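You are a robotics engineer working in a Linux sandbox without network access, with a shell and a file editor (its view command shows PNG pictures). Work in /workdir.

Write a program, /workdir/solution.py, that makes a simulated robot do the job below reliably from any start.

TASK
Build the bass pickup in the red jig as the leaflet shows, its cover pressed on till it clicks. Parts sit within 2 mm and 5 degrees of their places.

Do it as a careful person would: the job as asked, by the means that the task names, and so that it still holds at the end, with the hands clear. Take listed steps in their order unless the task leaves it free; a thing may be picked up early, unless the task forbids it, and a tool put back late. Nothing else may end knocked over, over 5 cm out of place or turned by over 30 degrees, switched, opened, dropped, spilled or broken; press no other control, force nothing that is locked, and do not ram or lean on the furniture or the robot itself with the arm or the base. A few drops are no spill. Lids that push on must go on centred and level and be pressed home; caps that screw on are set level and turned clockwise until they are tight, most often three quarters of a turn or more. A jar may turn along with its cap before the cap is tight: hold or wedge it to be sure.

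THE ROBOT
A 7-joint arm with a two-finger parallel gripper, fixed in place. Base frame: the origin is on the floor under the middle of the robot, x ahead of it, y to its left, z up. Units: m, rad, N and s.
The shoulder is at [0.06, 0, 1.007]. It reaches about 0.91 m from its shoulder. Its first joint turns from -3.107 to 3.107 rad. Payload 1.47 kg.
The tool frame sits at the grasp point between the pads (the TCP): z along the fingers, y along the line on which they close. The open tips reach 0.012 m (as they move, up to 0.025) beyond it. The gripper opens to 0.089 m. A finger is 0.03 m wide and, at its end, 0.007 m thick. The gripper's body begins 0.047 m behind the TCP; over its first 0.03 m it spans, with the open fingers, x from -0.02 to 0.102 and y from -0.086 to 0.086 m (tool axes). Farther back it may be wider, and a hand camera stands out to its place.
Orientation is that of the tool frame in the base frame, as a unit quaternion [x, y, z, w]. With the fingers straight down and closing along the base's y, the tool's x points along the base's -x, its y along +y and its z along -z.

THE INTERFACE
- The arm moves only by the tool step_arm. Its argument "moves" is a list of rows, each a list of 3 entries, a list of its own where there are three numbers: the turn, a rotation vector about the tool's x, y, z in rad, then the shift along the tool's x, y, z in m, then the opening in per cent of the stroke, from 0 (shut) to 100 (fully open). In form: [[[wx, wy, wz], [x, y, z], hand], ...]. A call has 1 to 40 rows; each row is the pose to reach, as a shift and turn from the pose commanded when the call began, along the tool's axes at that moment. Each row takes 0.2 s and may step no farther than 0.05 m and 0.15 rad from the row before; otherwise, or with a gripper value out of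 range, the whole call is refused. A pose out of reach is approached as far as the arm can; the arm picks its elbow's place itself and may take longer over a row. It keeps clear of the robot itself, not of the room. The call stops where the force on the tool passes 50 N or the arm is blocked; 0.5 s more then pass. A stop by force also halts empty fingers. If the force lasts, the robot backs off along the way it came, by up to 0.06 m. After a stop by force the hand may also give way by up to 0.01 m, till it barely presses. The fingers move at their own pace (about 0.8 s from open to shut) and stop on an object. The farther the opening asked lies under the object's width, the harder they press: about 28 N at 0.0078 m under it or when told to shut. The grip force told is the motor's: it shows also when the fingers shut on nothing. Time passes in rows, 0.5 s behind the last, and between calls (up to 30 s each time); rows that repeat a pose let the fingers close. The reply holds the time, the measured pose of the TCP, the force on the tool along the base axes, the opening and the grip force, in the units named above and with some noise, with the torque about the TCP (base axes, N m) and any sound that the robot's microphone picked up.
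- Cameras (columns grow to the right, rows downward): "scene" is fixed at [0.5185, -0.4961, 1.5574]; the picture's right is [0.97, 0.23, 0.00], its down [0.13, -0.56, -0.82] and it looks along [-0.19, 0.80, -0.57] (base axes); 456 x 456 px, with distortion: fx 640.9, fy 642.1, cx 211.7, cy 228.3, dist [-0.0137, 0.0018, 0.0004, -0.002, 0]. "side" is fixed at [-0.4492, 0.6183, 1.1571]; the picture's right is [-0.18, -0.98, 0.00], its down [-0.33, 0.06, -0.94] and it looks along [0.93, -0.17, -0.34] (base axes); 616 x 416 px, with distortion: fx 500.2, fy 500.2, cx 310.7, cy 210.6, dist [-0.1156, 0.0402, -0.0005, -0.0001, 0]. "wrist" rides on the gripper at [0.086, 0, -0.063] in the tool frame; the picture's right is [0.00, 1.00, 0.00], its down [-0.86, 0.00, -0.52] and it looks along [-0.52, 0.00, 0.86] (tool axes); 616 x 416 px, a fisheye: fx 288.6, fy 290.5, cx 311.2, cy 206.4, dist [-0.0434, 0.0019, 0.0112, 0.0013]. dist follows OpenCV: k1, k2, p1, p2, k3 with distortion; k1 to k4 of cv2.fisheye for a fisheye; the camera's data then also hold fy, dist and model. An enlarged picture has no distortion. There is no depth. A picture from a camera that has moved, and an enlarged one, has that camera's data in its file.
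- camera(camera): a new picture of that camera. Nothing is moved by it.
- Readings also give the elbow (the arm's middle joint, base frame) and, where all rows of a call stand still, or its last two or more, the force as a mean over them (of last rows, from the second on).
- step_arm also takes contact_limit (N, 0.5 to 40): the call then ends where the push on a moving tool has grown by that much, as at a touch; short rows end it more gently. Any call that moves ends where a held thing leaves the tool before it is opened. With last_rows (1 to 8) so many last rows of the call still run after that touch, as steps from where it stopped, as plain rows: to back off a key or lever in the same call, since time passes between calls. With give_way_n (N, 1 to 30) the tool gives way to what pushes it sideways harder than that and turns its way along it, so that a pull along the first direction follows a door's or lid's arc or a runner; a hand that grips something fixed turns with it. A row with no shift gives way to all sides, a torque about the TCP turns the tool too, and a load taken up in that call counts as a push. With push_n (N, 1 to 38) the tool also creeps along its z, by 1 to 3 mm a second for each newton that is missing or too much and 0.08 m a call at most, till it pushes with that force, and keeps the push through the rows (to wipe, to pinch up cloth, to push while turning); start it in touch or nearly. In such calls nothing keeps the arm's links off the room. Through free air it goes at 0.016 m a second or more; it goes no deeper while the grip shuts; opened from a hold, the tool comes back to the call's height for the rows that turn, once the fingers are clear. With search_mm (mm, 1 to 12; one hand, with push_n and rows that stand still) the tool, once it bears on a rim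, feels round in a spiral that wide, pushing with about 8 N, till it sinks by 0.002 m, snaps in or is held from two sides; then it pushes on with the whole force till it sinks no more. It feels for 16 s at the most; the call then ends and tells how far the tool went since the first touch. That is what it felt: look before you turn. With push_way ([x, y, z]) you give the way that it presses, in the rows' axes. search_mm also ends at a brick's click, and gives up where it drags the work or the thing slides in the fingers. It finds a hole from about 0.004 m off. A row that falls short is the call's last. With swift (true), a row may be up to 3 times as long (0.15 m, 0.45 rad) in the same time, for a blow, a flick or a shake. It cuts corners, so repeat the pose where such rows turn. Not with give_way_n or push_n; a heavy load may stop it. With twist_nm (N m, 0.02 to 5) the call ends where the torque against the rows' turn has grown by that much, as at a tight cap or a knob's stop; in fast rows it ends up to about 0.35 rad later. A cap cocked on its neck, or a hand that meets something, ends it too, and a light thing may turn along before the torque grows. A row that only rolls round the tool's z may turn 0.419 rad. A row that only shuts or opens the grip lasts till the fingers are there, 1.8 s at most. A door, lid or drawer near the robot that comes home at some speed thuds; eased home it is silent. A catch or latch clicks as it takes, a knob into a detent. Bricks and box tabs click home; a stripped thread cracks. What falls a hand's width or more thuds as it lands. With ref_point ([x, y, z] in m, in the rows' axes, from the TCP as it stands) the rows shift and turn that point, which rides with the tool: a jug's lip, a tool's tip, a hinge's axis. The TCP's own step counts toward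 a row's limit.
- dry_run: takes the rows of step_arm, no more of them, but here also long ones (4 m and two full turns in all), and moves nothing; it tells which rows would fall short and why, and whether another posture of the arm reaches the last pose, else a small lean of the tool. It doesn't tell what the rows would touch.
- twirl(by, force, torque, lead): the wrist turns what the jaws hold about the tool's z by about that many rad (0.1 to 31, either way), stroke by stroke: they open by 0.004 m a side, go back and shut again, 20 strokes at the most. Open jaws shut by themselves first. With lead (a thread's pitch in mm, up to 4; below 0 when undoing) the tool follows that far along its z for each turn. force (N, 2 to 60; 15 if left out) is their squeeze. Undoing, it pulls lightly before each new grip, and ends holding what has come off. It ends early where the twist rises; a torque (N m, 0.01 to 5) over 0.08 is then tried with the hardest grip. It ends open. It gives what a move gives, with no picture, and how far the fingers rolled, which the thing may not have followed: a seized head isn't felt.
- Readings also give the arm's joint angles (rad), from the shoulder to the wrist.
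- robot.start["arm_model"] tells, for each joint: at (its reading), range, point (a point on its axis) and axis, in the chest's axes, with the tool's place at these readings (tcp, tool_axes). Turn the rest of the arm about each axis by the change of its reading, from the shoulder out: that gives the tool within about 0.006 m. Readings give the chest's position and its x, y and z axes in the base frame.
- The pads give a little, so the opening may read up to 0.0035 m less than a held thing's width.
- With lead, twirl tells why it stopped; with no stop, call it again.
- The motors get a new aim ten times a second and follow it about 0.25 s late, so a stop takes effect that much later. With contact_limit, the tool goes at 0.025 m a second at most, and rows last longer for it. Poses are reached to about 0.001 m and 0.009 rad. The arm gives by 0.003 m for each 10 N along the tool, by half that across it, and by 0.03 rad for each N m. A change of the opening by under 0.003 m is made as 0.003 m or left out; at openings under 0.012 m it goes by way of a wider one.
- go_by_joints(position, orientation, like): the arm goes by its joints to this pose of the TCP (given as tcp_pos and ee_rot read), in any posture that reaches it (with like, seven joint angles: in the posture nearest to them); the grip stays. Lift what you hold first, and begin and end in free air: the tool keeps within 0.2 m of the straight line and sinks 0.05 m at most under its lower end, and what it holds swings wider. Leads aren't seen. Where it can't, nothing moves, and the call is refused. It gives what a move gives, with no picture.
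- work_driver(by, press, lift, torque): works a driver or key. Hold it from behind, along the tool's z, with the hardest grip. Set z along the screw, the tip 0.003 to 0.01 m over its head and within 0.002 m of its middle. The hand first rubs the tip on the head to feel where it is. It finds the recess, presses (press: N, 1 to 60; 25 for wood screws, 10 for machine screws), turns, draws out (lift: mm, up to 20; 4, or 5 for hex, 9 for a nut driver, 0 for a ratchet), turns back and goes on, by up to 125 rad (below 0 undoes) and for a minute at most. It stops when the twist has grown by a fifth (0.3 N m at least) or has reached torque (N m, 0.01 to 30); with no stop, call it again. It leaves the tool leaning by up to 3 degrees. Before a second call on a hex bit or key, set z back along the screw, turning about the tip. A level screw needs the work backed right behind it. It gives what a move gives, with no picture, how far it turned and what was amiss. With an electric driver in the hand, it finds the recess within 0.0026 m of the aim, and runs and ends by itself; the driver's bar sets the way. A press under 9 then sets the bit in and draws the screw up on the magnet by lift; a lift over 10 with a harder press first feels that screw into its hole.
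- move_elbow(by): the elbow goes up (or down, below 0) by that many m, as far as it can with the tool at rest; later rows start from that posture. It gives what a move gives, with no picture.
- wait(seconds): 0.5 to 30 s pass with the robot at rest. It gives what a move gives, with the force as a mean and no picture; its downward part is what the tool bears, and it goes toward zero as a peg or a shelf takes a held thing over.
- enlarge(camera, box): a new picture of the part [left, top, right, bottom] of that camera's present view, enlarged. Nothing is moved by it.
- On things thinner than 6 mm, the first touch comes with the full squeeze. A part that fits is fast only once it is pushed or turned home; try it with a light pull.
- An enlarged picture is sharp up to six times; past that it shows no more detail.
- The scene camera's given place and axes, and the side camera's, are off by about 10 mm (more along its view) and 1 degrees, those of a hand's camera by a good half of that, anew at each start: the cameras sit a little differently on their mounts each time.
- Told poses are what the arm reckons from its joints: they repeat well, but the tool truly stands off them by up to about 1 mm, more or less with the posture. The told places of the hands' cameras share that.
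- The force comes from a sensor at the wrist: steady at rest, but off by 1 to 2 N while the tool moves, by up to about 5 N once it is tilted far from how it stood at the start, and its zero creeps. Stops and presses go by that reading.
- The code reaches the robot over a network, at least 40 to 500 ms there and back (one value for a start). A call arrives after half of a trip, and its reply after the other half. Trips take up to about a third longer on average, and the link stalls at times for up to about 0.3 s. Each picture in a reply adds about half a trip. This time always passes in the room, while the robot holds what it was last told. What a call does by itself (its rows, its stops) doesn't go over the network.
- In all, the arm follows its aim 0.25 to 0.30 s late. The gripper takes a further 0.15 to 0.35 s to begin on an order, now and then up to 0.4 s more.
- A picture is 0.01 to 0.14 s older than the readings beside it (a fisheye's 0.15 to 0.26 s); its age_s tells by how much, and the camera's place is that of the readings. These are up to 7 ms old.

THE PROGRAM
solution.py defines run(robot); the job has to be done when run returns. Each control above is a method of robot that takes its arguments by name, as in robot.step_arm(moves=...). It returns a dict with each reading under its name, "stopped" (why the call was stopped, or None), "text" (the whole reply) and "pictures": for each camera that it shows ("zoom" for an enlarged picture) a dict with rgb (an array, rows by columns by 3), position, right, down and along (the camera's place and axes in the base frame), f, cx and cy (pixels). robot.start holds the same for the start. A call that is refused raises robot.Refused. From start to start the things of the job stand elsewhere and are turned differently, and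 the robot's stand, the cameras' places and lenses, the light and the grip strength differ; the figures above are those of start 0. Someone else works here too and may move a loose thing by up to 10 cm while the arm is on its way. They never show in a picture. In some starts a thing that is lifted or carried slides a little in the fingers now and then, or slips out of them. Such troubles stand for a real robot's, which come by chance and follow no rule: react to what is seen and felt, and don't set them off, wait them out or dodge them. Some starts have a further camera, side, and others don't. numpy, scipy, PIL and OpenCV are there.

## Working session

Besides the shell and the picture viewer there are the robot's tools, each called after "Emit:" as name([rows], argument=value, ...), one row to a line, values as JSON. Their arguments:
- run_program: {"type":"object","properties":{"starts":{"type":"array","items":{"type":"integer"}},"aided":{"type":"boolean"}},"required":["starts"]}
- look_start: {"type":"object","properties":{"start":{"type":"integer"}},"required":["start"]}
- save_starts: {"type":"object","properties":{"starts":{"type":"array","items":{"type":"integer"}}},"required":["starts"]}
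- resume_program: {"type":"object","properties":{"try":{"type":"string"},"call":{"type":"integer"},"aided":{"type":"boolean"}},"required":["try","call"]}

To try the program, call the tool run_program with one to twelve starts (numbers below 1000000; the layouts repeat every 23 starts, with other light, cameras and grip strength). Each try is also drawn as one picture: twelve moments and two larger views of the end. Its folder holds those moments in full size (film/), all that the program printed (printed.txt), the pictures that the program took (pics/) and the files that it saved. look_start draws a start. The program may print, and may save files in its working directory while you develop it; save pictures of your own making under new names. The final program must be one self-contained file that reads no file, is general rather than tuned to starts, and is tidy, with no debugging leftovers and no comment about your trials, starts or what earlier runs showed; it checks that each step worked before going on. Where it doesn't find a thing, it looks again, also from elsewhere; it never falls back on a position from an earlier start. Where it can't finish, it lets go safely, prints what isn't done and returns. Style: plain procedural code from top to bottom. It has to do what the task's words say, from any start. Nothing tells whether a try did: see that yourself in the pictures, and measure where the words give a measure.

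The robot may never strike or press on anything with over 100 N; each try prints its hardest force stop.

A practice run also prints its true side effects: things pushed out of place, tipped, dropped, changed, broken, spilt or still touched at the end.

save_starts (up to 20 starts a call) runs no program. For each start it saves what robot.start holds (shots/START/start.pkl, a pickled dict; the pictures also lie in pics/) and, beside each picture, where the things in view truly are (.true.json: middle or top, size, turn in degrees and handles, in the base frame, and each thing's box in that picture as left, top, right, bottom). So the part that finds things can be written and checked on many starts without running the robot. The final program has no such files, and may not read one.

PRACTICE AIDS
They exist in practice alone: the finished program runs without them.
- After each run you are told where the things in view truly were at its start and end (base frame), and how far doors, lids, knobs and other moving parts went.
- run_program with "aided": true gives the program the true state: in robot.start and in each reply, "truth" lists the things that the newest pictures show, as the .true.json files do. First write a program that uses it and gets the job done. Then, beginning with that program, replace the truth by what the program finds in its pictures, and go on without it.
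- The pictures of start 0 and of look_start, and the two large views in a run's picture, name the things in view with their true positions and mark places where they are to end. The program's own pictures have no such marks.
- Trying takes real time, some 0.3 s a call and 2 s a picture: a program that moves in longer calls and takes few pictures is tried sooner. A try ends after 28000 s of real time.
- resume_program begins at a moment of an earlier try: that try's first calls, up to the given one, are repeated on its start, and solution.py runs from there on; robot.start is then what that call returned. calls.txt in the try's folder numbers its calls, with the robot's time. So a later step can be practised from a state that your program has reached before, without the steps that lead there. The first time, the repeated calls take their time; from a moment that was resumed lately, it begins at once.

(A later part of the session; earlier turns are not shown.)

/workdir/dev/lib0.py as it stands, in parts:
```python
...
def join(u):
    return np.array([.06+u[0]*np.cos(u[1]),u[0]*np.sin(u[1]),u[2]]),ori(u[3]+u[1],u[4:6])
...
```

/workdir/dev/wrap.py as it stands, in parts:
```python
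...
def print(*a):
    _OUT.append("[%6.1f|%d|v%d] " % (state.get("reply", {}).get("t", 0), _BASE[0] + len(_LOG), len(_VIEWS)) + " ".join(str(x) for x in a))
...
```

```bash
cd /workdir; cat src/g_plan.py; cat dev/build.sh dev/wrap.py dev/sum.py dev/show.sh dev/sheet.py
```

```text
# ---------------------------------------------------------------- planning grips

def obstacles(things, room):
    """Boxes that the hand has to keep out of: the furniture and what is built, widened by the room, and loose things."""
    level = fixed_boxes() + thing_boxes(state["built"])
    return ([(pose, half + (room, room, 0)) for pose, half in level] + [(pose, half + room) for pose, half in thing_boxes(things)]
            + [(pose, half + room + MM) for pose, half in state["leaflet"]])


def near(boxes, point, distance):
    """Those boxes that come within a distance of a point."""
    return [box for box in boxes if np.linalg.norm(np.maximum(np.abs(apply(inverse(box[0]), point)) - box[1], 0)) < distance]


def lowest(boxes):
    return min(pose[2, 3] - np.abs(pose[2, :3]) @ half for pose, half in boxes)


def bottom_of(kind, pose):
    """The height of a part's lowest point."""
    return apply(pose, rims(kind)[0])[:, 2].min()


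def upright(thing):
    return abs(thing["pose"][2, 2]) > 0.7


def seat_pose(seat):
    return state["jig"] @ pose_of(MM * np.array(seat))


def grip_frames(thing):
    """The places at which a part can be pinched.

    Each has a frame whose y is the line along which the fingers close and whose z is up, the half sizes of the faces
    that the pads meet (y being half the width), the wanted and least bite, a cost, and whether it suits the seat.
    """
    kind, pose, half = thing["kind"], thing["pose"], half_sizes(thing["kind"])
    rotation, centre, bites = pose[:3, :3], centre_of(thing), BITES[kind]
    quarter = turn(UP * np.pi / 2)
    if kind == "pole" and upright(thing):
        grips = [(centre, rotation @ turn(UP * yaw), half * (0, 1, 0.93), bites, 0, True) for yaw in np.arange(0, np.pi, 15 * DEG)]
    elif kind == "pole":
        side = unit(np.cross(UP, rotation[:, 2]))
        rotation = np.stack([rotation[:, 2], side, np.cross(rotation[:, 2], side)], 1)
        grips = [(centre, rotation, np.array([0.93 * half[2], half[1], 0]), (4.2, 2.2), 0, False),
                 (centre, rotation @ quarter, half[[0, 2, 1]] * (0.7, 1, 0.7), (6.5, 3.5), 0, False)]
    else:
        if not upright(thing):
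            rotation, half = rotation @ turn((np.sign(rotation[2, 1]) * -np.pi / 2, 0, 0)), half[[0, 2, 1]]
        grips = [(centre, rotation, half - (SHAPES[kind][0][4] * MM, 0, 0), bites, 5 * (not upright(thing)), upright(thing))]
        if 2 * half[0] < STROKE - 0.006:
            grips.append((centre, rotation @ quarter, half[[1, 0, 2]], bites, 0, False))
        if kind == "baseplate":
            grips += [(apply(pose, MM * np.array([x, 0, 11])), rotation, MM * np.array([0, 13.2, 5]), (8.5, 5), 1.5, True) for x in (-43.5, 43.5)]
    return [(pose_of(place, frame @ turn(UP * flip)), *rest) for place, frame, *rest in grips for flip in (0, np.pi)]


def pinch(frame, half, shift, pitch, roll):
    """The tool pose at which both pads just reach a part's faces, the width they meet and the width they must pass."""
    rotation = turn((roll, 0, 0)) @ turn((0, -pitch, 0)) @ FINGERS_DOWN
    faces = np.stack(np.meshgrid(np.linspace(-1, 1, 41), (-1, 1), (-1, 1)), -1).reshape(2, -1, 3) * half @ rotation
    middle = np.array([shift, 0, half[2]]) @ rotation
    covered = np.abs(faces[..., 0] - middle[0]) < 0.0141
    if not covered.any(1).all():
        return None
    depth = np.where(covered, faces[..., 2], np.inf).min(1).max()
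    width = 2 * half[1] * np.cos(roll) + half[2] * abs(np.sin(roll))
    place = rotation @ (middle[0], 0, depth - tip_reach(width))
    return frame @ pose_of(place, rotation), width, np.ptp(faces[..., 1])


def approach(tool):
    """The way out of a grip: back along the fingers, or straight up where they lean far."""
    return -tool[:3, 2] if tool[2, 2] < -0.8 else UP


def fit_in(kind, seat, hold, width, others, leeway=0.0):
    """The best way to bring a held part to its seat: its pose there, the height at which to let go, and the cost."""
    best = None
    boxes = near(obstacles(others, 0.2 * MM), seat[:3, 3], 0.15)
    heading = tool_angles(state["aim"])[0]
    spin = yaw_of(pose_of(rotation=FINGERS_DOWN) @ hold) if kind == "pole" else 0
    for yaw in np.arange(4) * np.pi / 2 if kind == "pole" else (0, np.pi):
        pose = seat @ level_pose(0, yaw + spin)
        tool = pose @ inverse(hold)
        for lift in MM * np.arange(0, DROPS[kind] + leeway + 0.1, 0.5):
            if gaps(hand_boxes(shifted(tool, UP * lift), width, RELEASE), boxes).min() > (0.2 * MM if kind != "baseplate" else -0.1 * MM):
                cost = (20 if kind == "pole" else 150) * lift + 0.15 * abs(tool_angles(tool)[0] - heading) + 0.5 * abs(np.sin(yaw))
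                if (best is None or cost < best["cost"]) and joint_angles(shifted(tool, UP * 0.02)) is not None:
                    best = {"pose": pose, "lift": lift, "cost": cost}
                break
    return best


def steep_grip(frame, half):
    """A grip with the pads' corners on the rear end of a lying pole, from which a quarter turn of the hand stands it up."""
    rotation = turn((0, -STEEP, 0)) @ FINGERS_DOWN
    corner = np.array([0.004 - half[0], 0, 0.5 * MM - half[1]])
    return frame @ pose_of(corner - rotation @ (-0.015, 0, tip_reach(2 * half[1])), rotation)


def steep_plans(thing, others, room=3 * MM):
    for frame, half, *_ in grip_frames(thing)[:2]:
        tool = steep_grip(frame, half)
        clear = gaps(hand_boxes(tool, 2 * half[1], 0.009), obstacles(others, room))
        if abs(frame[2, 0]) < 0.1 and clear[:2].min() > -0.6 * MM and clear[2:].min() > 3 * MM:
            if all(joint_angles(shifted(tool, UP * lift)) is not None for lift in (0, 0.05)):
                yield {"thing": thing, "tool": tool, "width": 2 * half[1], "opening": 2 * half[1] + 0.009,
                       "floor": 0.5 * MM, "to_floor": True, "direct": False, "cost": 10}


def grip_options(thing, others, seat):
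    """Ways to set the fingers on a thing, the plainest first; those that cannot serve for its seat come last."""
    surroundings = [(spare * MM, near(obstacles(others, room * MM), centre_of(thing), 0.2), penalty)
                    for spare, room, penalty in ((5.5, 6, 0), (4, 3, 0.8), (3, 1.5, 2), (2, 0.7, 5))]
    standing = thing["kind"] == "pole" and upright(thing)
    options = []
    for frame, half, bites, extra, suits in grip_frames(thing):
        heading = tool_angles(frame @ pose_of(rotation=FINGERS_DOWN))[0]
        extra += 0.2 * abs(heading + 1.2 * standing) + 1.5 * (abs(heading) > 155 * DEG)
        own = boxes_of("baseplate", thing["pose"])[:1] + boxes_of("baseplate", thing["pose"])[5:] if half[0] == 0 and not standing else []
        shifts = (0, 4, -4, 7, -7, 10, -10, 13, -13, 14.7, -14.7) if half[0] < 0.02 else (0, 4, -4, 8, -8, 13, -13, 20, -20, 28, -28, 36, -36, 44, -44)
        for shift in MM * np.array([shift for shift in shifts if abs(shift) * MM < half[0] + (0.012 if half[0] else 0.0105)]):
            for pitch in DEG * np.array((0, 6, -6, 12, -12, 18, -18, 24, -24, 32, 40, 48)):
                for roll in DEG * np.array((0,) if standing else (0, 7, -7, 14, -14)):
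                    hopeful = suits and roll == 0 and seat is not None
                    cost = extra + 60 * abs(shift) + 6 * abs(pitch) + 30 * abs(roll)
                    options += [(cost + penalty + 20 * (not hopeful), hopeful, frame, half, bites, shift, pitch, roll, spare, boxes + own)
                                for spare, boxes, penalty in surroundings]
    return sorted(options, key=lambda option: option[0])


def plan_grip(thing, seat, others):
    """The best grip on a thing, or None. It is direct if the part can go from it straight into the seat."""
    kind = thing["kind"]
    best = next(steep_plans(thing, others), None) if kind == "pole" and not upright(thing) and seat is not None else None
    out_of_reach = set()
    for cost, hopeful, frame, half, (wanted, least), shift, pitch, roll, spare, boxes in grip_options(thing, others, seat):
        if best and cost >= best["cost"] - 0.3:
            break
        attitude = (id(frame), pitch, roll, round(shift / 0.02))
        pinched = attitude not in out_of_reach and pinch(frame, half, shift, pitch, roll)
        if not pinched:
            continue
        touching, width, passage = pinched
        opening = min(STROKE, max(passage + 2 * spare, 0.0122))
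        if gaps(hand_boxes(touching @ pose_of(UP * least * MM), width, opening - width), boxes).min() < 0.4 * MM:
            continue
        if any(joint_angles(shifted(touching, approach(touching) * lift)) is None for lift in (0.025, -least * MM)):
            out_of_reach.add(attitude)
            continue
        for bite in np.linspace(wanted, least, 6):
            tool = touching @ pose_of(UP * bite * MM)
            hand = hand_boxes(tool, width, opening - width)
            if gaps(hand, boxes).min() < 0.4 * MM:
                continue
            direct = hopeful and fit_in(kind, seat, inverse(tool) @ thing["pose"], width, others) is not None
            total = cost + 2.5 * (wanted - bite) / (wanted - least) + 20 * (hopeful and not direct)
            if best is None or total < best["cost"]:
                floor = gaps(hand, fixed_boxes() + thing_boxes(state["built"])).min()
                best = {"thing": thing, "tool": tool, "width": width, "opening": opening, "direct": direct, "cost": total,
                        "to_floor": floor < MM and bite < 2.6}
                best.update(floor=floor, info=np.round((width / MM, shift / MM, pitch / DEG, roll / DEG, bite, spare / MM), 1))  #D
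            if direct or not hopeful:
                break
    return best


def rest_attitude(held):
    """How to lean the hand to set the held part down the right way up, and the tool's height over the ground then."""
    kind, hold = held["kind"], held["hold"]
    axis = hold[:3, 2] * (-1 if hold[2, 2] > 0 else 1)
    if kind == "pole" and axis[2] > -np.cos(36 * DEG):
        axis = unit(axis * axis[2] - UP)
    normal = np.cross(axis, -UP)
    options = []
    for angle in np.linspace(1, 0, 11) * min(np.arccos(np.clip(-axis[2], -1, 1)), 50 * DEG):
        tool = pose_of(rotation=FINGERS_DOWN @ turn(unit(normal) * angle))
        part = bottom_of(kind, tool @ hold)
        drop = max(0.0, part - lowest(hand_boxes(tool, held["width"], RELEASE)))
        options.append((max(drop, 1.5 * MM) - 0.003 * angle, tool, drop - part))
    return min(options, key=lambda option: option[0])[1:]


def plan_rest(held):
    """A tool pose that sets the held part on a free, level spot from which it can be taken well."""
    kind = held["kind"]
    attitude, height = rest_attitude(held)
    boxes = obstacles(state["things"], 4 * MM)
    spots = [apply(state["kit"], (x, y, 0)) for x in np.arange(-0.24, 0.35, 0.02) for y in np.arange(-0.17, 0.09, 0.02)]
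    spots.sort(key=lambda spot: abs(np.linalg.norm((spot - SHOULDER)[:2]) - 0.53) + 0.4 * np.linalg.norm(spot - state["jig"][:3, 3]))
    for margin in (0.024, 0.014):
        for spot in spots:
            for heading in DEG * np.array((0, -30, 30, -60, 60, -90, 90, -120, 120, -150, 150)):
                tool = level_pose(0, azimuth(spot) + heading) @ attitude
                tool = shifted(tool, spot * (1, 1, 0) - apply(tool @ held["hold"], middle_of(kind)) * (1, 1, 0))
                tool = shifted(tool, UP * (ground(spot, fixed_boxes()) + height))
                thing = {"kind": kind, "pose": tool @ held["hold"]}
                frame = level_pose(spot, yaw_of(thing["pose"]))
                half = np.abs(frame[:3, :3].T @ thing["pose"][:3, :3]) @ half_sizes(kind) + margin
                under = ground(plane_grid(frame, half[0], half[1], 0.004), fixed_boxes() + thing_boxes(state["things"]))
                if np.ptp(under) > MM or under.max() > state["jig"][2, 3] - MM:
                    continue
                if gaps(hand_boxes(shifted(tool, UP * MM), held["width"], 0.012), boxes).min() < 0 or joint_angles(tool) is None:
                    continue
                if kind != "pole" or upright(thing) or next(steep_plans(laid_flat(thing), state["things"], 0.008), None):
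                    return tool
    return None


def laid_flat(pole):
    """A lying pole as it comes to rest when it is let go."""
    centre, axis = centre_of(pole), unit(pole["pose"][:3, 2] * (1, 1, 0))
    centre[2] = ground(centre, fixed_boxes()) + half_sizes("pole")[0]
    rotation = np.stack([UP, np.cross(axis, UP), axis], 1)
    return {"kind": "pole", "pose": pose_of(centre - rotation @ middle_of("pole"), rotation)}


# build.sh dev [RUN CALL] | build.sh final
cd /workdir
if [ "$1" = final ]; then cat src/[a-z]_*.py | grep -v '#D$' > solution.py
else cat src/[a-z]_*.py > solution.py
  if [ -n "$2" ]; then echo "RESUME = ('$2', $3)" >> solution.py; else echo "RESUME = None" >> solution.py; fi
  echo "LAST = ${LAST:-99}" >> solution.py; cat dev/wrap.py >> solution.py; [ -n "$EXTRA" ] && cat $EXTRA >> solution.py; fi
python3 -m py_compile solution.py && wc -l solution.py


# ---- development logging (not part of the final program)
import pickle as _pk, time as _tm, traceback as _tb
_LOG = []
_run = run
_take_view = take_view
_VIEWS = []
def take_view(robot, points):
    v = _take_view(robot, points)
    _VIEWS.append(dict(v, image=v["image"].astype(np.uint8), t=state["reply"].get("t"), call=len(_LOG), held=dict(state["held"]) if state.get("held") else None, built=list(state.get("built", [])),
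                       things=[{k: x for k, x in t.items() if k != "views"} for t in state.get("things", [])]))
    return v
class _Proxy:
    def __init__(self, robot): self.r = robot; self.start = robot.start; self.Refused = robot.Refused
    def __getattr__(self, name):
        def call(**kw):
            reply = getattr(self.r, name)(**kw)
            _LOG.append((name, kw, {k: v for k, v in reply.items() if k != "pictures"}))
            return reply
        return call
_OUT = []
def print(*a):
    _OUT.append("[%6.1f|%d|v%d] " % (state.get("reply", {}).get("t", 0), _BASE[0] + len(_LOG), len(_VIEWS)) + " ".join(str(x) for x in a))
_SNAPS = {}
_BASE = [0]
def _light(x):
    return [{k: v for k, v in t.items() if k != "views"} for t in x]
def snapshot():
    import copy
    keep = {k: v for k, v in state.items() if k not in ("lens", "rims", "things")}
    keep["things"] = _light(state["things"])
    _SNAPS[_BASE[0] + len(_LOG)] = copy.deepcopy(keep)
    print("=== snapshot call", _BASE[0] + len(_LOG), "built", len(state["built"]))
def resume(robot):
    if RESUME:
        d = _pk.load(open("/workdir/runs/%s/log.pkl" % RESUME[0], "rb"))
        state.update(d["snaps"][RESUME[1]]); _BASE[0] = RESUME[1]
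_begin = begin
def begin(robot):
    if RESUME:
        d = _pk.load(open("/workdir/runs/%s/log.pkl" % RESUME[0], "rb"))
        state.clear(); state.update(rims={}, lens=dict(d["lens"], image=np.zeros((416, 616, 3))))
    else:
        _begin(robot)
def run(robot):
    np.set_printoptions(precision=4, suppress=True, linewidth=200)
    t0 = _tm.time()
    try:
        _run(_Proxy(robot))
    except Exception:
        print("CRASH", _tb.format_exc())
    keep = {k: v for k, v in state.items() if k not in ("views", "lens", "things", "detail")}
    keep["things"] = [{k: x for k, x in t.items() if k != "views"} for t in state.get("things", [])]
    _pk.dump({"snaps": _SNAPS, "lens": dict(state["lens"], image=None), "log": _LOG, "views": _VIEWS, "state": keep}, open("log.pkl", "wb"))
    print("real", round(_tm.time() - t0), "cpu", round(_tm.process_time()), "views", len(_VIEWS))
    open("dev.txt", "w").write("\n".join(_OUT) + "\n")
    import builtins
    builtins.print(_OUT[-2][-150:])
import sys,re,glob
# sum.py RUNPREFIX... : one short line per pick cycle; -q hides the cycles that went smoothly
quiet='-q' in sys.argv
for r in sorted(x for a in sys.argv[1:] if a!='-q' for x in glob.glob('/workdir/runs/'+a)):
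    print('##',r.split('/')[-1]); out=[]; 
    for l in open(r+'/dev.txt'):
        m=re.match(r'\[ *([\d.]+)\|(\d+)\|v(\d+)\] +(.*)',l)
        if not m: out and out[-1].append(l.strip()[:110]); continue
        t=re.sub(r'\[ +','[',re.sub(r' +',' ',m[4])).replace('. ',' ').replace('.]',']').replace(' ]',']'); n=lambda s:re.findall(r'-?\d+\.?\d*',s)
        if not out: out.append([])
        o=out[-1]
        if t.startswith('pick'): out.append([f'{m[2]}/v{m[3]}',t.split(' cost')[0][5:],'s'+n(t.split('support')[1])[0]])
        elif t.startswith('closed'): v=n(t); o.append('cl'+v[0]+(' GAP'+v[1] if abs(float(v[1])-float(v[2]))>1 else ''))
        elif t.startswith('hold'):
            v=[float(x) for x in n(t)]
            if v[0]<0.6 or max(map(abs,v[1:4]))>1.5 or max(map(abs,v[4:]))>2: o.append('HOLD'+t[12:])
        elif t.startswith('jig'):
            v=[float(x) for x in n(t)]
            if v[0]<0.7 or max(map(abs,v[1:3]))>1.3: o.append('JIG'+t[11:])
        elif t.startswith('over'): o.append('L'+n(t)[-1])
        elif t.startswith('down'): o.append('d'+n(t)[2])
        elif t.startswith('search'): o.append('S%s(%ss)'%(n(t)[2],n(t.split(' t ')[1])[0]))
        elif t.startswith('seated'): v=n(t); o.append('seat %s/%s %s %s..%s'%(v[0],v[1],v[2],v[3],t.split('..')[-1]))
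        elif t.startswith('==='): o.append('OK@'+n(t)[0])
        elif t.startswith('base') and 'support' in t or 'up' in t and 'merit' in t and not t.startswith('insp'): pass
        elif t.startswith('real'): o.append(f'| {m[1]}s '+t)
        else: o.append(t.split('; the comm')[0].replace('Trying again','!')[:110]+';')
    for o in out:
        s=' '.join(o)
        if not quiet or not re.fullmatch(r'\S+ \w+ \[[^]]*\] s\S+ cl\S+ L\S+ d\S+( S\S+)? seat \S+ \S+ \S+ OK@\d+',s): print(s)
# show.sh RUN [from_call [to_call]] : dev.txt without survey lists
awk -F'[][|]' -v a=${2:-0} -v b=${3:-99999} '/^\[/{ok=($3>=a && $3<=b)} ok' /workdir/runs/$1/dev.txt | grep -v "^.\{10,20\}   [a-z]* \[.*up .* merit" | sed -E 's/^\[ *[0-9.]+\|/[/; s/ +/ /g; s/\[ /[/g; s/; the commanded pose.*//; s/stopped in row//' | cut -c1-${W:-170}
import pickle,sys,cv2,numpy as np
d=pickle.load(open(sys.argv[1]+'/log.pkl','rb'))
idx=[int(a) for a in sys.argv[3:]] or list(range(d['state'].get('first',0),len(d['views'])))
ims=[d['views'][i]['image'] for i in idx]
cols=min(len(ims),4 if len(ims)>4 else 2)
while len(ims)%cols: ims.append(0*ims[0])
S=np.vstack([np.hstack(ims[i:i+cols]) for i in range(0,len(ims),cols)])
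if S.shape[1]>2000: S=cv2.resize(S,None,fx=2000/S.shape[1],fy=2000/S.shape[1],interpolation=cv2.INTER_AREA)
cv2.imwrite(sys.argv[2],S[...,::-1])
```

```bash
cd /workdir; bash dev/show.sh 015_start0 100 200; python3 dev/sheet.py runs/015_start0 /tmp/s.png 39 40 41 42 43 44 45 46 47 48 49 50
```

```text
[106|v35] inspected spacer [-20.2 -149.9 -17.1] up [-0. -0. 1.] merit 0.89 off [0.3 -0.5 -0.3]
[109|v36] pick spacer [5.6 0. 0. 0. 4.3 5.5] cost 0.2 floor 1.5 support 0.97 match 0.92 moved [0.5 0.1 -0.1] [0. 0. -0.]
[111|v36] closed: short -0.2 gap 5.6 of 5.6 force [-0.4, 0.0, 0.5] 27.3
[113|v37] hold support 0.95 shift [-0.7 -0.2 0. ] [-0. -0.6 0.1]
[113|v37] jig support 0.85 [-0.2 -0.1 0.4] -0.0
[113|v37] base baseplate support 0.84 [0.2 -0.5 0.1] 0.0
[114|v37] over [0.2 -0.4 6.3] lift 0.0
[115|v37] down [0.1 0.3 1.9] [-0.3, 0.0, 0.4] True
[116|v37] search [1.3 -0.8 -0.9] [-0.9, 0.7, 1.1] t 7.4  3: it sank and bears agai
[118|v38] jig support 0.87 [0.3 -0. 0.1] 0.0
[118|v38] base baseplate support 0.77 [0.4 0.4 0.1] -0.0
[118|v38] seated support 0.93 match 0.84 side 0.3 z 0.4..0.9
[118|v38] === snapshot call 118 built 4
[120|v39] pick coil [22. 0. 0. 0. 7. 5.5] cost 0.2 floor 6.0 support 0.94 match 0.98 moved [0.1 0.1 0.2] [-0. -0. -0.1]
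[122|v39] closed: short -0.5 gap 22.0 of 22.0 force [-0.2, -0.2, 0.2] 28.3
[124|v40] hold support 0.93 shift [0.7 -0. 2.9] [-0. 0.2 0. ]
[124|v40] jig support 0.84 [0.2 0.4 0.4] -0.0
[124|v40] base baseplate support 0.85 [0.5 0.6 0. ] 0.0
[125|v40] over [0.3 -0.4 15.4] lift 0.0
[126|v40] down [-0.4 0.4 8.8] [-0.2, -0.1, -0.7] True
[127|v40] search [-1.2 -0.6 2.8] [0.7, -0.5, 1.8] t 12.3  3: it sank and bears agai
[129|v41] jig support 0.85 [-0.4 -0.1 0.4] 0.0
[129|v41] base baseplate support 0.83 [-0.5 -0.1 0. ] 0.2
[129|v41] seated support 0.96 match 0.98 side 0.4 z 0.6..4.2
[131|v41] rub from 2.9
[132|v41] rub to 2.5 [-0.5, -0.6, 1.2]
[135|v42] jig support 0.85 [-0.3 -0.1 0.5] -0.0
[135|v42] base baseplate support 0.79 [-0.5 0.1 0. ] 0.1
[135|v42] seated support 0.95 match 0.96 side 0.5 z 0.6..4.1
[137|v42] rub from 2.5
[138|v42] rub to 2.1 [0.8, -0.6, 2.6]
[141|v43] jig support 0.87 [0.1 0. 0.3] -0.0
[141|v43] base baseplate support 0.79 [-0.5 0.5 0. ] 0.1
[141|v43] seated support 0.95 match 0.96 side 0.4 z 0.7..4.1
[147|v46] inspected coil [-0.6 12. 16.5] up [0.04 -0.02 1. ] merit 0.83 off [-0.1 0.8 2.3]
[149|v47] pick coil [22. 4. -6. 0. 3. 5.5] cost 3.4 floor 9.4 support 0.93 match 0.97 moved [-0.1 0.5 0.4] [0.1 -0.2 -0.2]
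[151|v47] closed: short 0.3 gap 22.0 of 22.0 force [-0.1, 0.2, 0.3] 28.5
[153|v48] hold support 0.92 shift [0.3 -0. -0.2] [-0.1 0.2 0. ]
[153|v48] jig support 0.87 [0. 0.2 0.5] -0.0
[153|v48] base baseplate support 0.81 [-0.5 0.5 0. ] -0.0
[154|v48] over [0.2 0.1 16.1] lift 5.0
[155|v48] down [-0.1 -0.1 15.9] [-0.2, 0.7, 1.9] True
[155|v48] Trying again: the coil is not in the fingers
[171|v56] jig support 0.78 [-0.1 -0.3 -0.2] 0.2
[173|v57] pick coil [22. 0. 0. 0. 7. 5.5] cost 0.2 floor 18.4 support 0.94 match 0.96 moved [0.1 -0.2 0.3] [-0.1 0. -0.2]
[175|v57] closed: short -0.4 gap 22.0 of 22.0 force [-0.3, 0.0, 0.4] 27.9
[177|v58] hold support 0.90 shift [0.6 -0. -0.3] [0.5 0.2 -0. ]
[177|v58] jig support 0.82 [-0.1 -0. 0.4] -0.2
[177|v58] base baseplate support 0.80 [-0.3 0.1 -0. ] -0.2
[178|v58] over [0.3 0.6 17. ] lift 0.0
[179|v58] down [0.5 0.4 17. ] [-0.3, 0.1, 1.9] True
[180|v58] search [1.6 -0.8 17.1] [0.7, 0.7, 2.5] t 16.8 chest axes: [[1.0, 0.0, 0.0], [0.0, 1.0,
[182|v59] hold support 0.91 shift [-0.2 -0. 0.2] [0.3 0.1 0.1]
[182|v59] jig support 0.81 [-0.1 0.2 0.4] -0.1
[182|v59] base baseplate support 0.81 [-0. 0.2 0. ] -0.1
[183|v59] over [-0.6 0.4 16.6] lift 0.0
[184|v59] down [-0. -0.1 17. ] [-0.2, 0.0, 1.4] True
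[185|v59] search [1.6 1.1 17.3] [-1.0, 1.2, 1.2] t 16.8 chest axes: [[1.0, 0.0, 0.0], [0.0, 1.0,
[187|v60] hold support 0.90 shift [0.2 -0.1 -0.2] [0.3 0.2 0. ]
[187|v60] jig support 0.82 [0. -0.1 0.5] 0.0
[187|v60] base baseplate support 0.80 [0. 0.2 0. ] -0.2
[188|v60] over [0.2 0.7 17.1] lift 0.0
[189|v60] down [0.5 0.6 17.3] [-0.2, -0.2, 0.9] True
[190|v60] search [0.2 -1.4 17. ] [0.5, 0.0, 2.5] t 17.0 chest axes: [[1.0, 0.0, 0.0], [0.0, 1.0,
[192|v61] hold support 0.91 shift [-0.2 0. 0.2] [0.2 -0.1 0. ]
[194|v61] set down coil [-39.7 -150.4 -12.7] up [-0. -0.02 1. ] dz 0.4 [-0.6, -0.3, 0.0]
```

View /tmp/s.png

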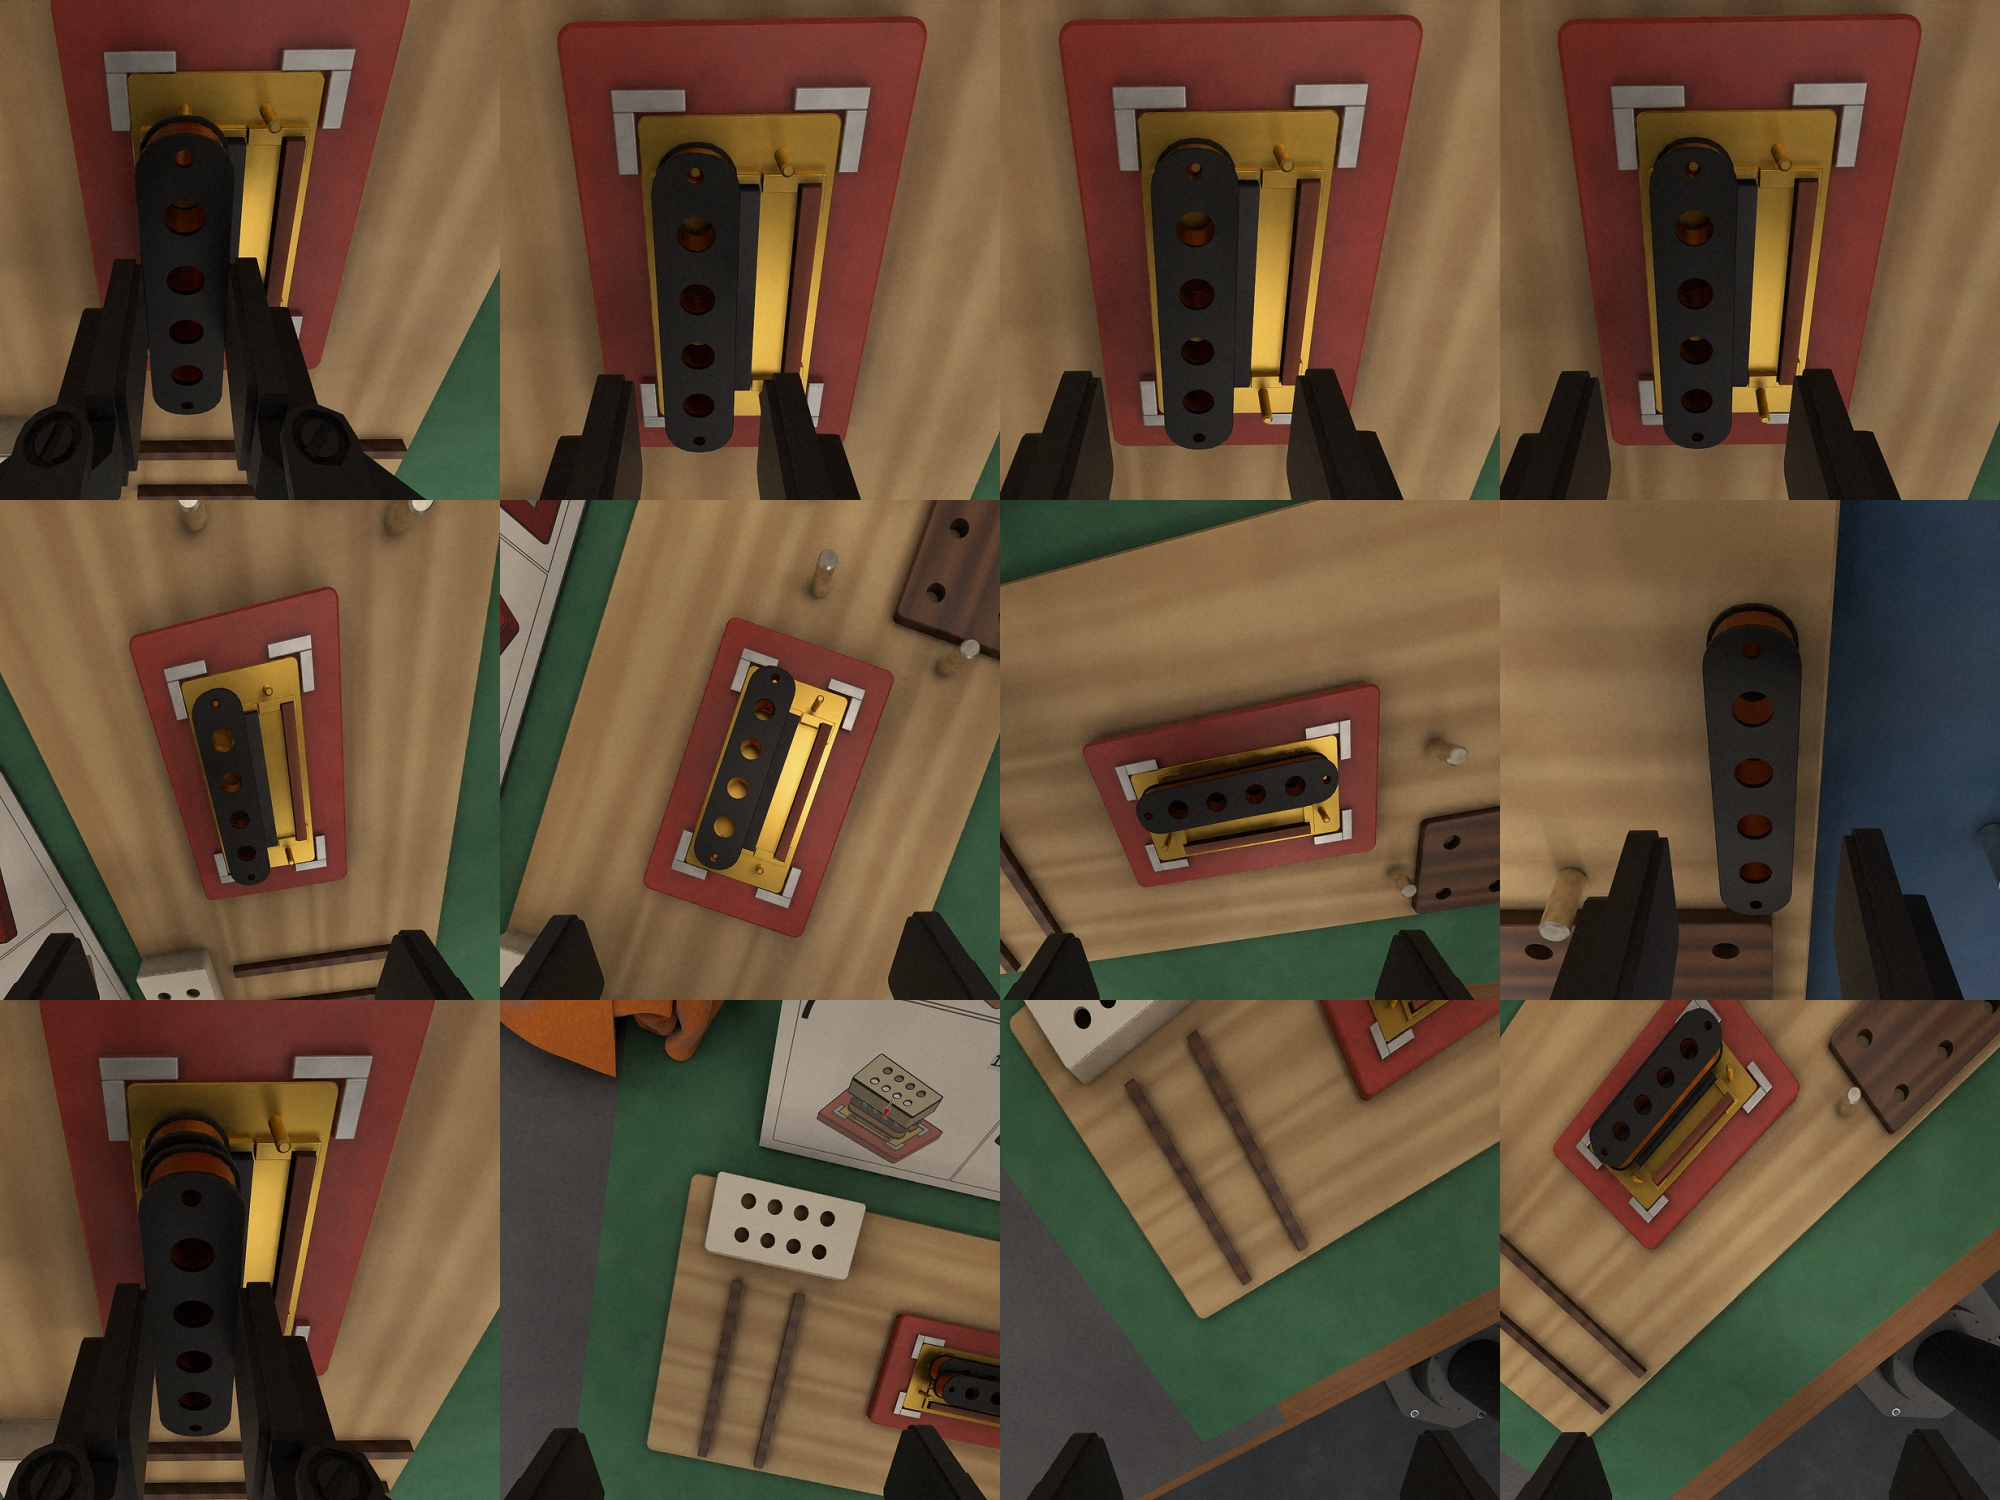

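```bash
cd /workdir; python3 - <<'E'
import glob,re,collections
D=collections.defaultdict(list)
for r in sorted(glob.glob('runs/01[45]_*')):
    kind=None
    for l in open(r+'/dev.txt'):
        m=re.search(r'\] pick (\w+)',l)
        if m: kind=m[1]
        m=re.search(r'seated support ([\d.]+) match ([\d.]+) side ([\d.]+) z (\S+)\.\.(\S+)',l)
        if m: D[kind].append('%s/%s s%s %s..%s'%m.groups())
        m=re.search(r'rub (from|to) (\S+)',l)
        if m: D[kind].append(m[1]+m[2])
for k,v in D.items(): print(k,' | '.join(v))
E
python3 dev/sum.py '014_start17' | cut -c1-220 | tail -22
```

```text
baseplate 0.72/0.92 s0.7 0.0..3.4 | 0.76/0.91 s0.5 -0.4..0.0 | 0.68/0.97 s0.4 -0.4..-0.2 | 0.72/0.89 s0.4 -0.1..-0.1 | 0.67/0.99 s0.9 -0.0..3.0 | 0.49/0.88 s2.9 -2.2..1.9 | 0.63/0.96 s1.3 -0.9..0.4 | 0.68/0.97 s3.2 -0.1..2.8 | 0.73/0.93 s0.7 -0.9..5.2 | 0.72/0.92 s0.7 -0.9..5.2 | 0.54/0.87 s1.4 -2.2..0.6 | 0.78/0.86 s0.3 0.3..0.5 | 0.67/0.97 s0.4 0.2..0.3 | 0.75/0.98 s0.4 -0.2..0.3 | 0.76/0.98 s0.6 -0.1..0.1
magnet 0.86/0.99 s1.4 0.9..1.8 | 0.87/0.47 s0.8 -1.8..1.0 | 0.94/0.99 s1.5 -0.4..1.8 | 0.83/0.38 s0.8 -2.0..1.0 | 0.91/0.99 s1.5 -0.1..1.9 | 0.86/0.54 s1.1 -1.5..1.0 | 0.94/0.99 s1.6 -0.2..1.8 | 0.86/1.00 s1.3 0.9..2.2 | 0.91/1.00 s1.5 0.0..2.0 | 0.93/1.00 s1.5 0.1..1.9 | 0.87/1.00 s1.4 0.9..1.8 | 0.97/0.99 s1.5 0.3..1.3 | 0.49/0.41 s1.6 -2.1..1.7 | 0.66/0.88 s2.4 -0.0..3.0 | 0.39/0.30 s1.0 -1.3..1.0 | 0.84/0.99 s0.8 0.3..1.1 | 0.91/0.98 s1.0 -0.2..1.2 | 0.94/0.99 s0.7 0.5..1.6 | 0.97/0.98 s1.5 0.3..1.9 | from0.1 | to0.0 | 0.98/0.98 s0.9 0.6..2.1 | from0.1 | to0.0 | 0.98/0.99 s0.9 0.5..2.1 | 0.91/1.00 s1.6 1.7..4.0 | from2.5 | to0.2 | 0.93/1.00 s1.2 0.3..2.0 | from0.6 | to0.6 | 0.92/1.00 s1.2 -0.9..1.1
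spacer 0.93/0.68 s0.3 -0.7..-0.1 | 0.92/0.92 s0.3 0.1..0.1 | 0.91/0.60 s0.3 0.2..0.5 | 0.94/0.91 s0.3 -0.6..-0.0 | 0.92/0.59 s0.5 -0.3..0.2 | 0.93/0.80 s0.7 -1.8..1.3 | 0.94/0.74 s0.8 -1.2..1.2 | 0.81/0.73 s3.9 -3.0..-1.3 | 0.43/0.11 s1.4 -1.8..0.4 | 0.91/0.92 s3.9 -0.9..1.5 | 0.89/0.97 s1.4 0.2..0.2 | 0.93/0.84 s0.3 0.4..0.9 | 0.90/0.79 s0.3 0.4..1.0 | 0.92/0.92 s0.5 0.6..1.0 | 0.95/0.76 s0.5 0.5..0.8 | 0.92/0.85 s0.7 -1.2..1.2 | 0.86/0.56 s1.0 0.3..1.7 | 0.91/0.95 s0.5 -0.1..0.4
coil 0.92/0.95 s0.4 0.1..0.7 | 0.94/0.95 s0.2 0.4..0.7 | 0.91/0.98 s0.2 0.3..0.8 | 0.94/0.98 s0.5 0.5..0.6 | 0.93/0.99 s0.2 0.2..0.6 | 0.93/0.99 s3.1 1.1..1.2 | 0.96/0.98 s0.4 0.6..4.2 | from2.9 | to2.5 | 0.95/0.96 s0.5 0.6..4.1 | from2.5 | to2.1 | 0.95/0.96 s0.4 0.7..4.1 | 0.93/0.97 s0.5 0.7..1.0 | 0.95/0.99 s0.3 0.7..1.2 | 0.94/1.00 s0.6 0.5..0.8 | 0.95/0.99 s0.2 0.7..1.4 | 0.95/0.99 s0.4 0.6..0.7 | 0.93/0.98 s0.2 0.4..0.6 | 0.90/0.98 s0.5 0.6..0.8
pole 0.90/1.00 s0.1 0.1..0.1 | 0.92/1.00 s0.2 -0.3..-0.3 | 0.94/1.00 s0.0 0.4..0.4 | 0.94/1.00 s0.4 -0.2..-0.2 | 0.90/0.97 s0.2 -0.3..-0.3 | 0.92/1.00 s0.1 0.2..0.2 | 0.92/1.00 s0.3 0.1..0.1 | 0.92/1.00 s0.2 0.5..0.5 | 0.92/1.00 s0.3 0.2..0.2 | 0.92/1.00 s0.2 -0.1..-0.1 | 0.93/0.97 s0.1 -0.1..-0.1 | 0.94/0.20 s0.1 0.0..0.0 | 0.92/0.32 s0.2 -0.2..-0.2 | 0.92/1.00 s0.1 0.1..0.1 | 0.93/1.00 s0.1 0.2..0.2 | 0.94/0.19 s0.3 0.1..0.1
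cover 0.86/0.99 s1.4 0.6..3.3 | 0.82/1.00 s1.3 1.4..1.6
## 014_start17Traceback (most recent call last):
  File "/workdir/dev/sum.py", line 22, in <module>
    elif t.startswith('search'): o.append('S%s(%ss)'%(n(t)[2],n(t.split(' t ')[1])[0]))
                                                                ~~~~~~~~~~~~~~^^^
IndexError: list index out of range
```

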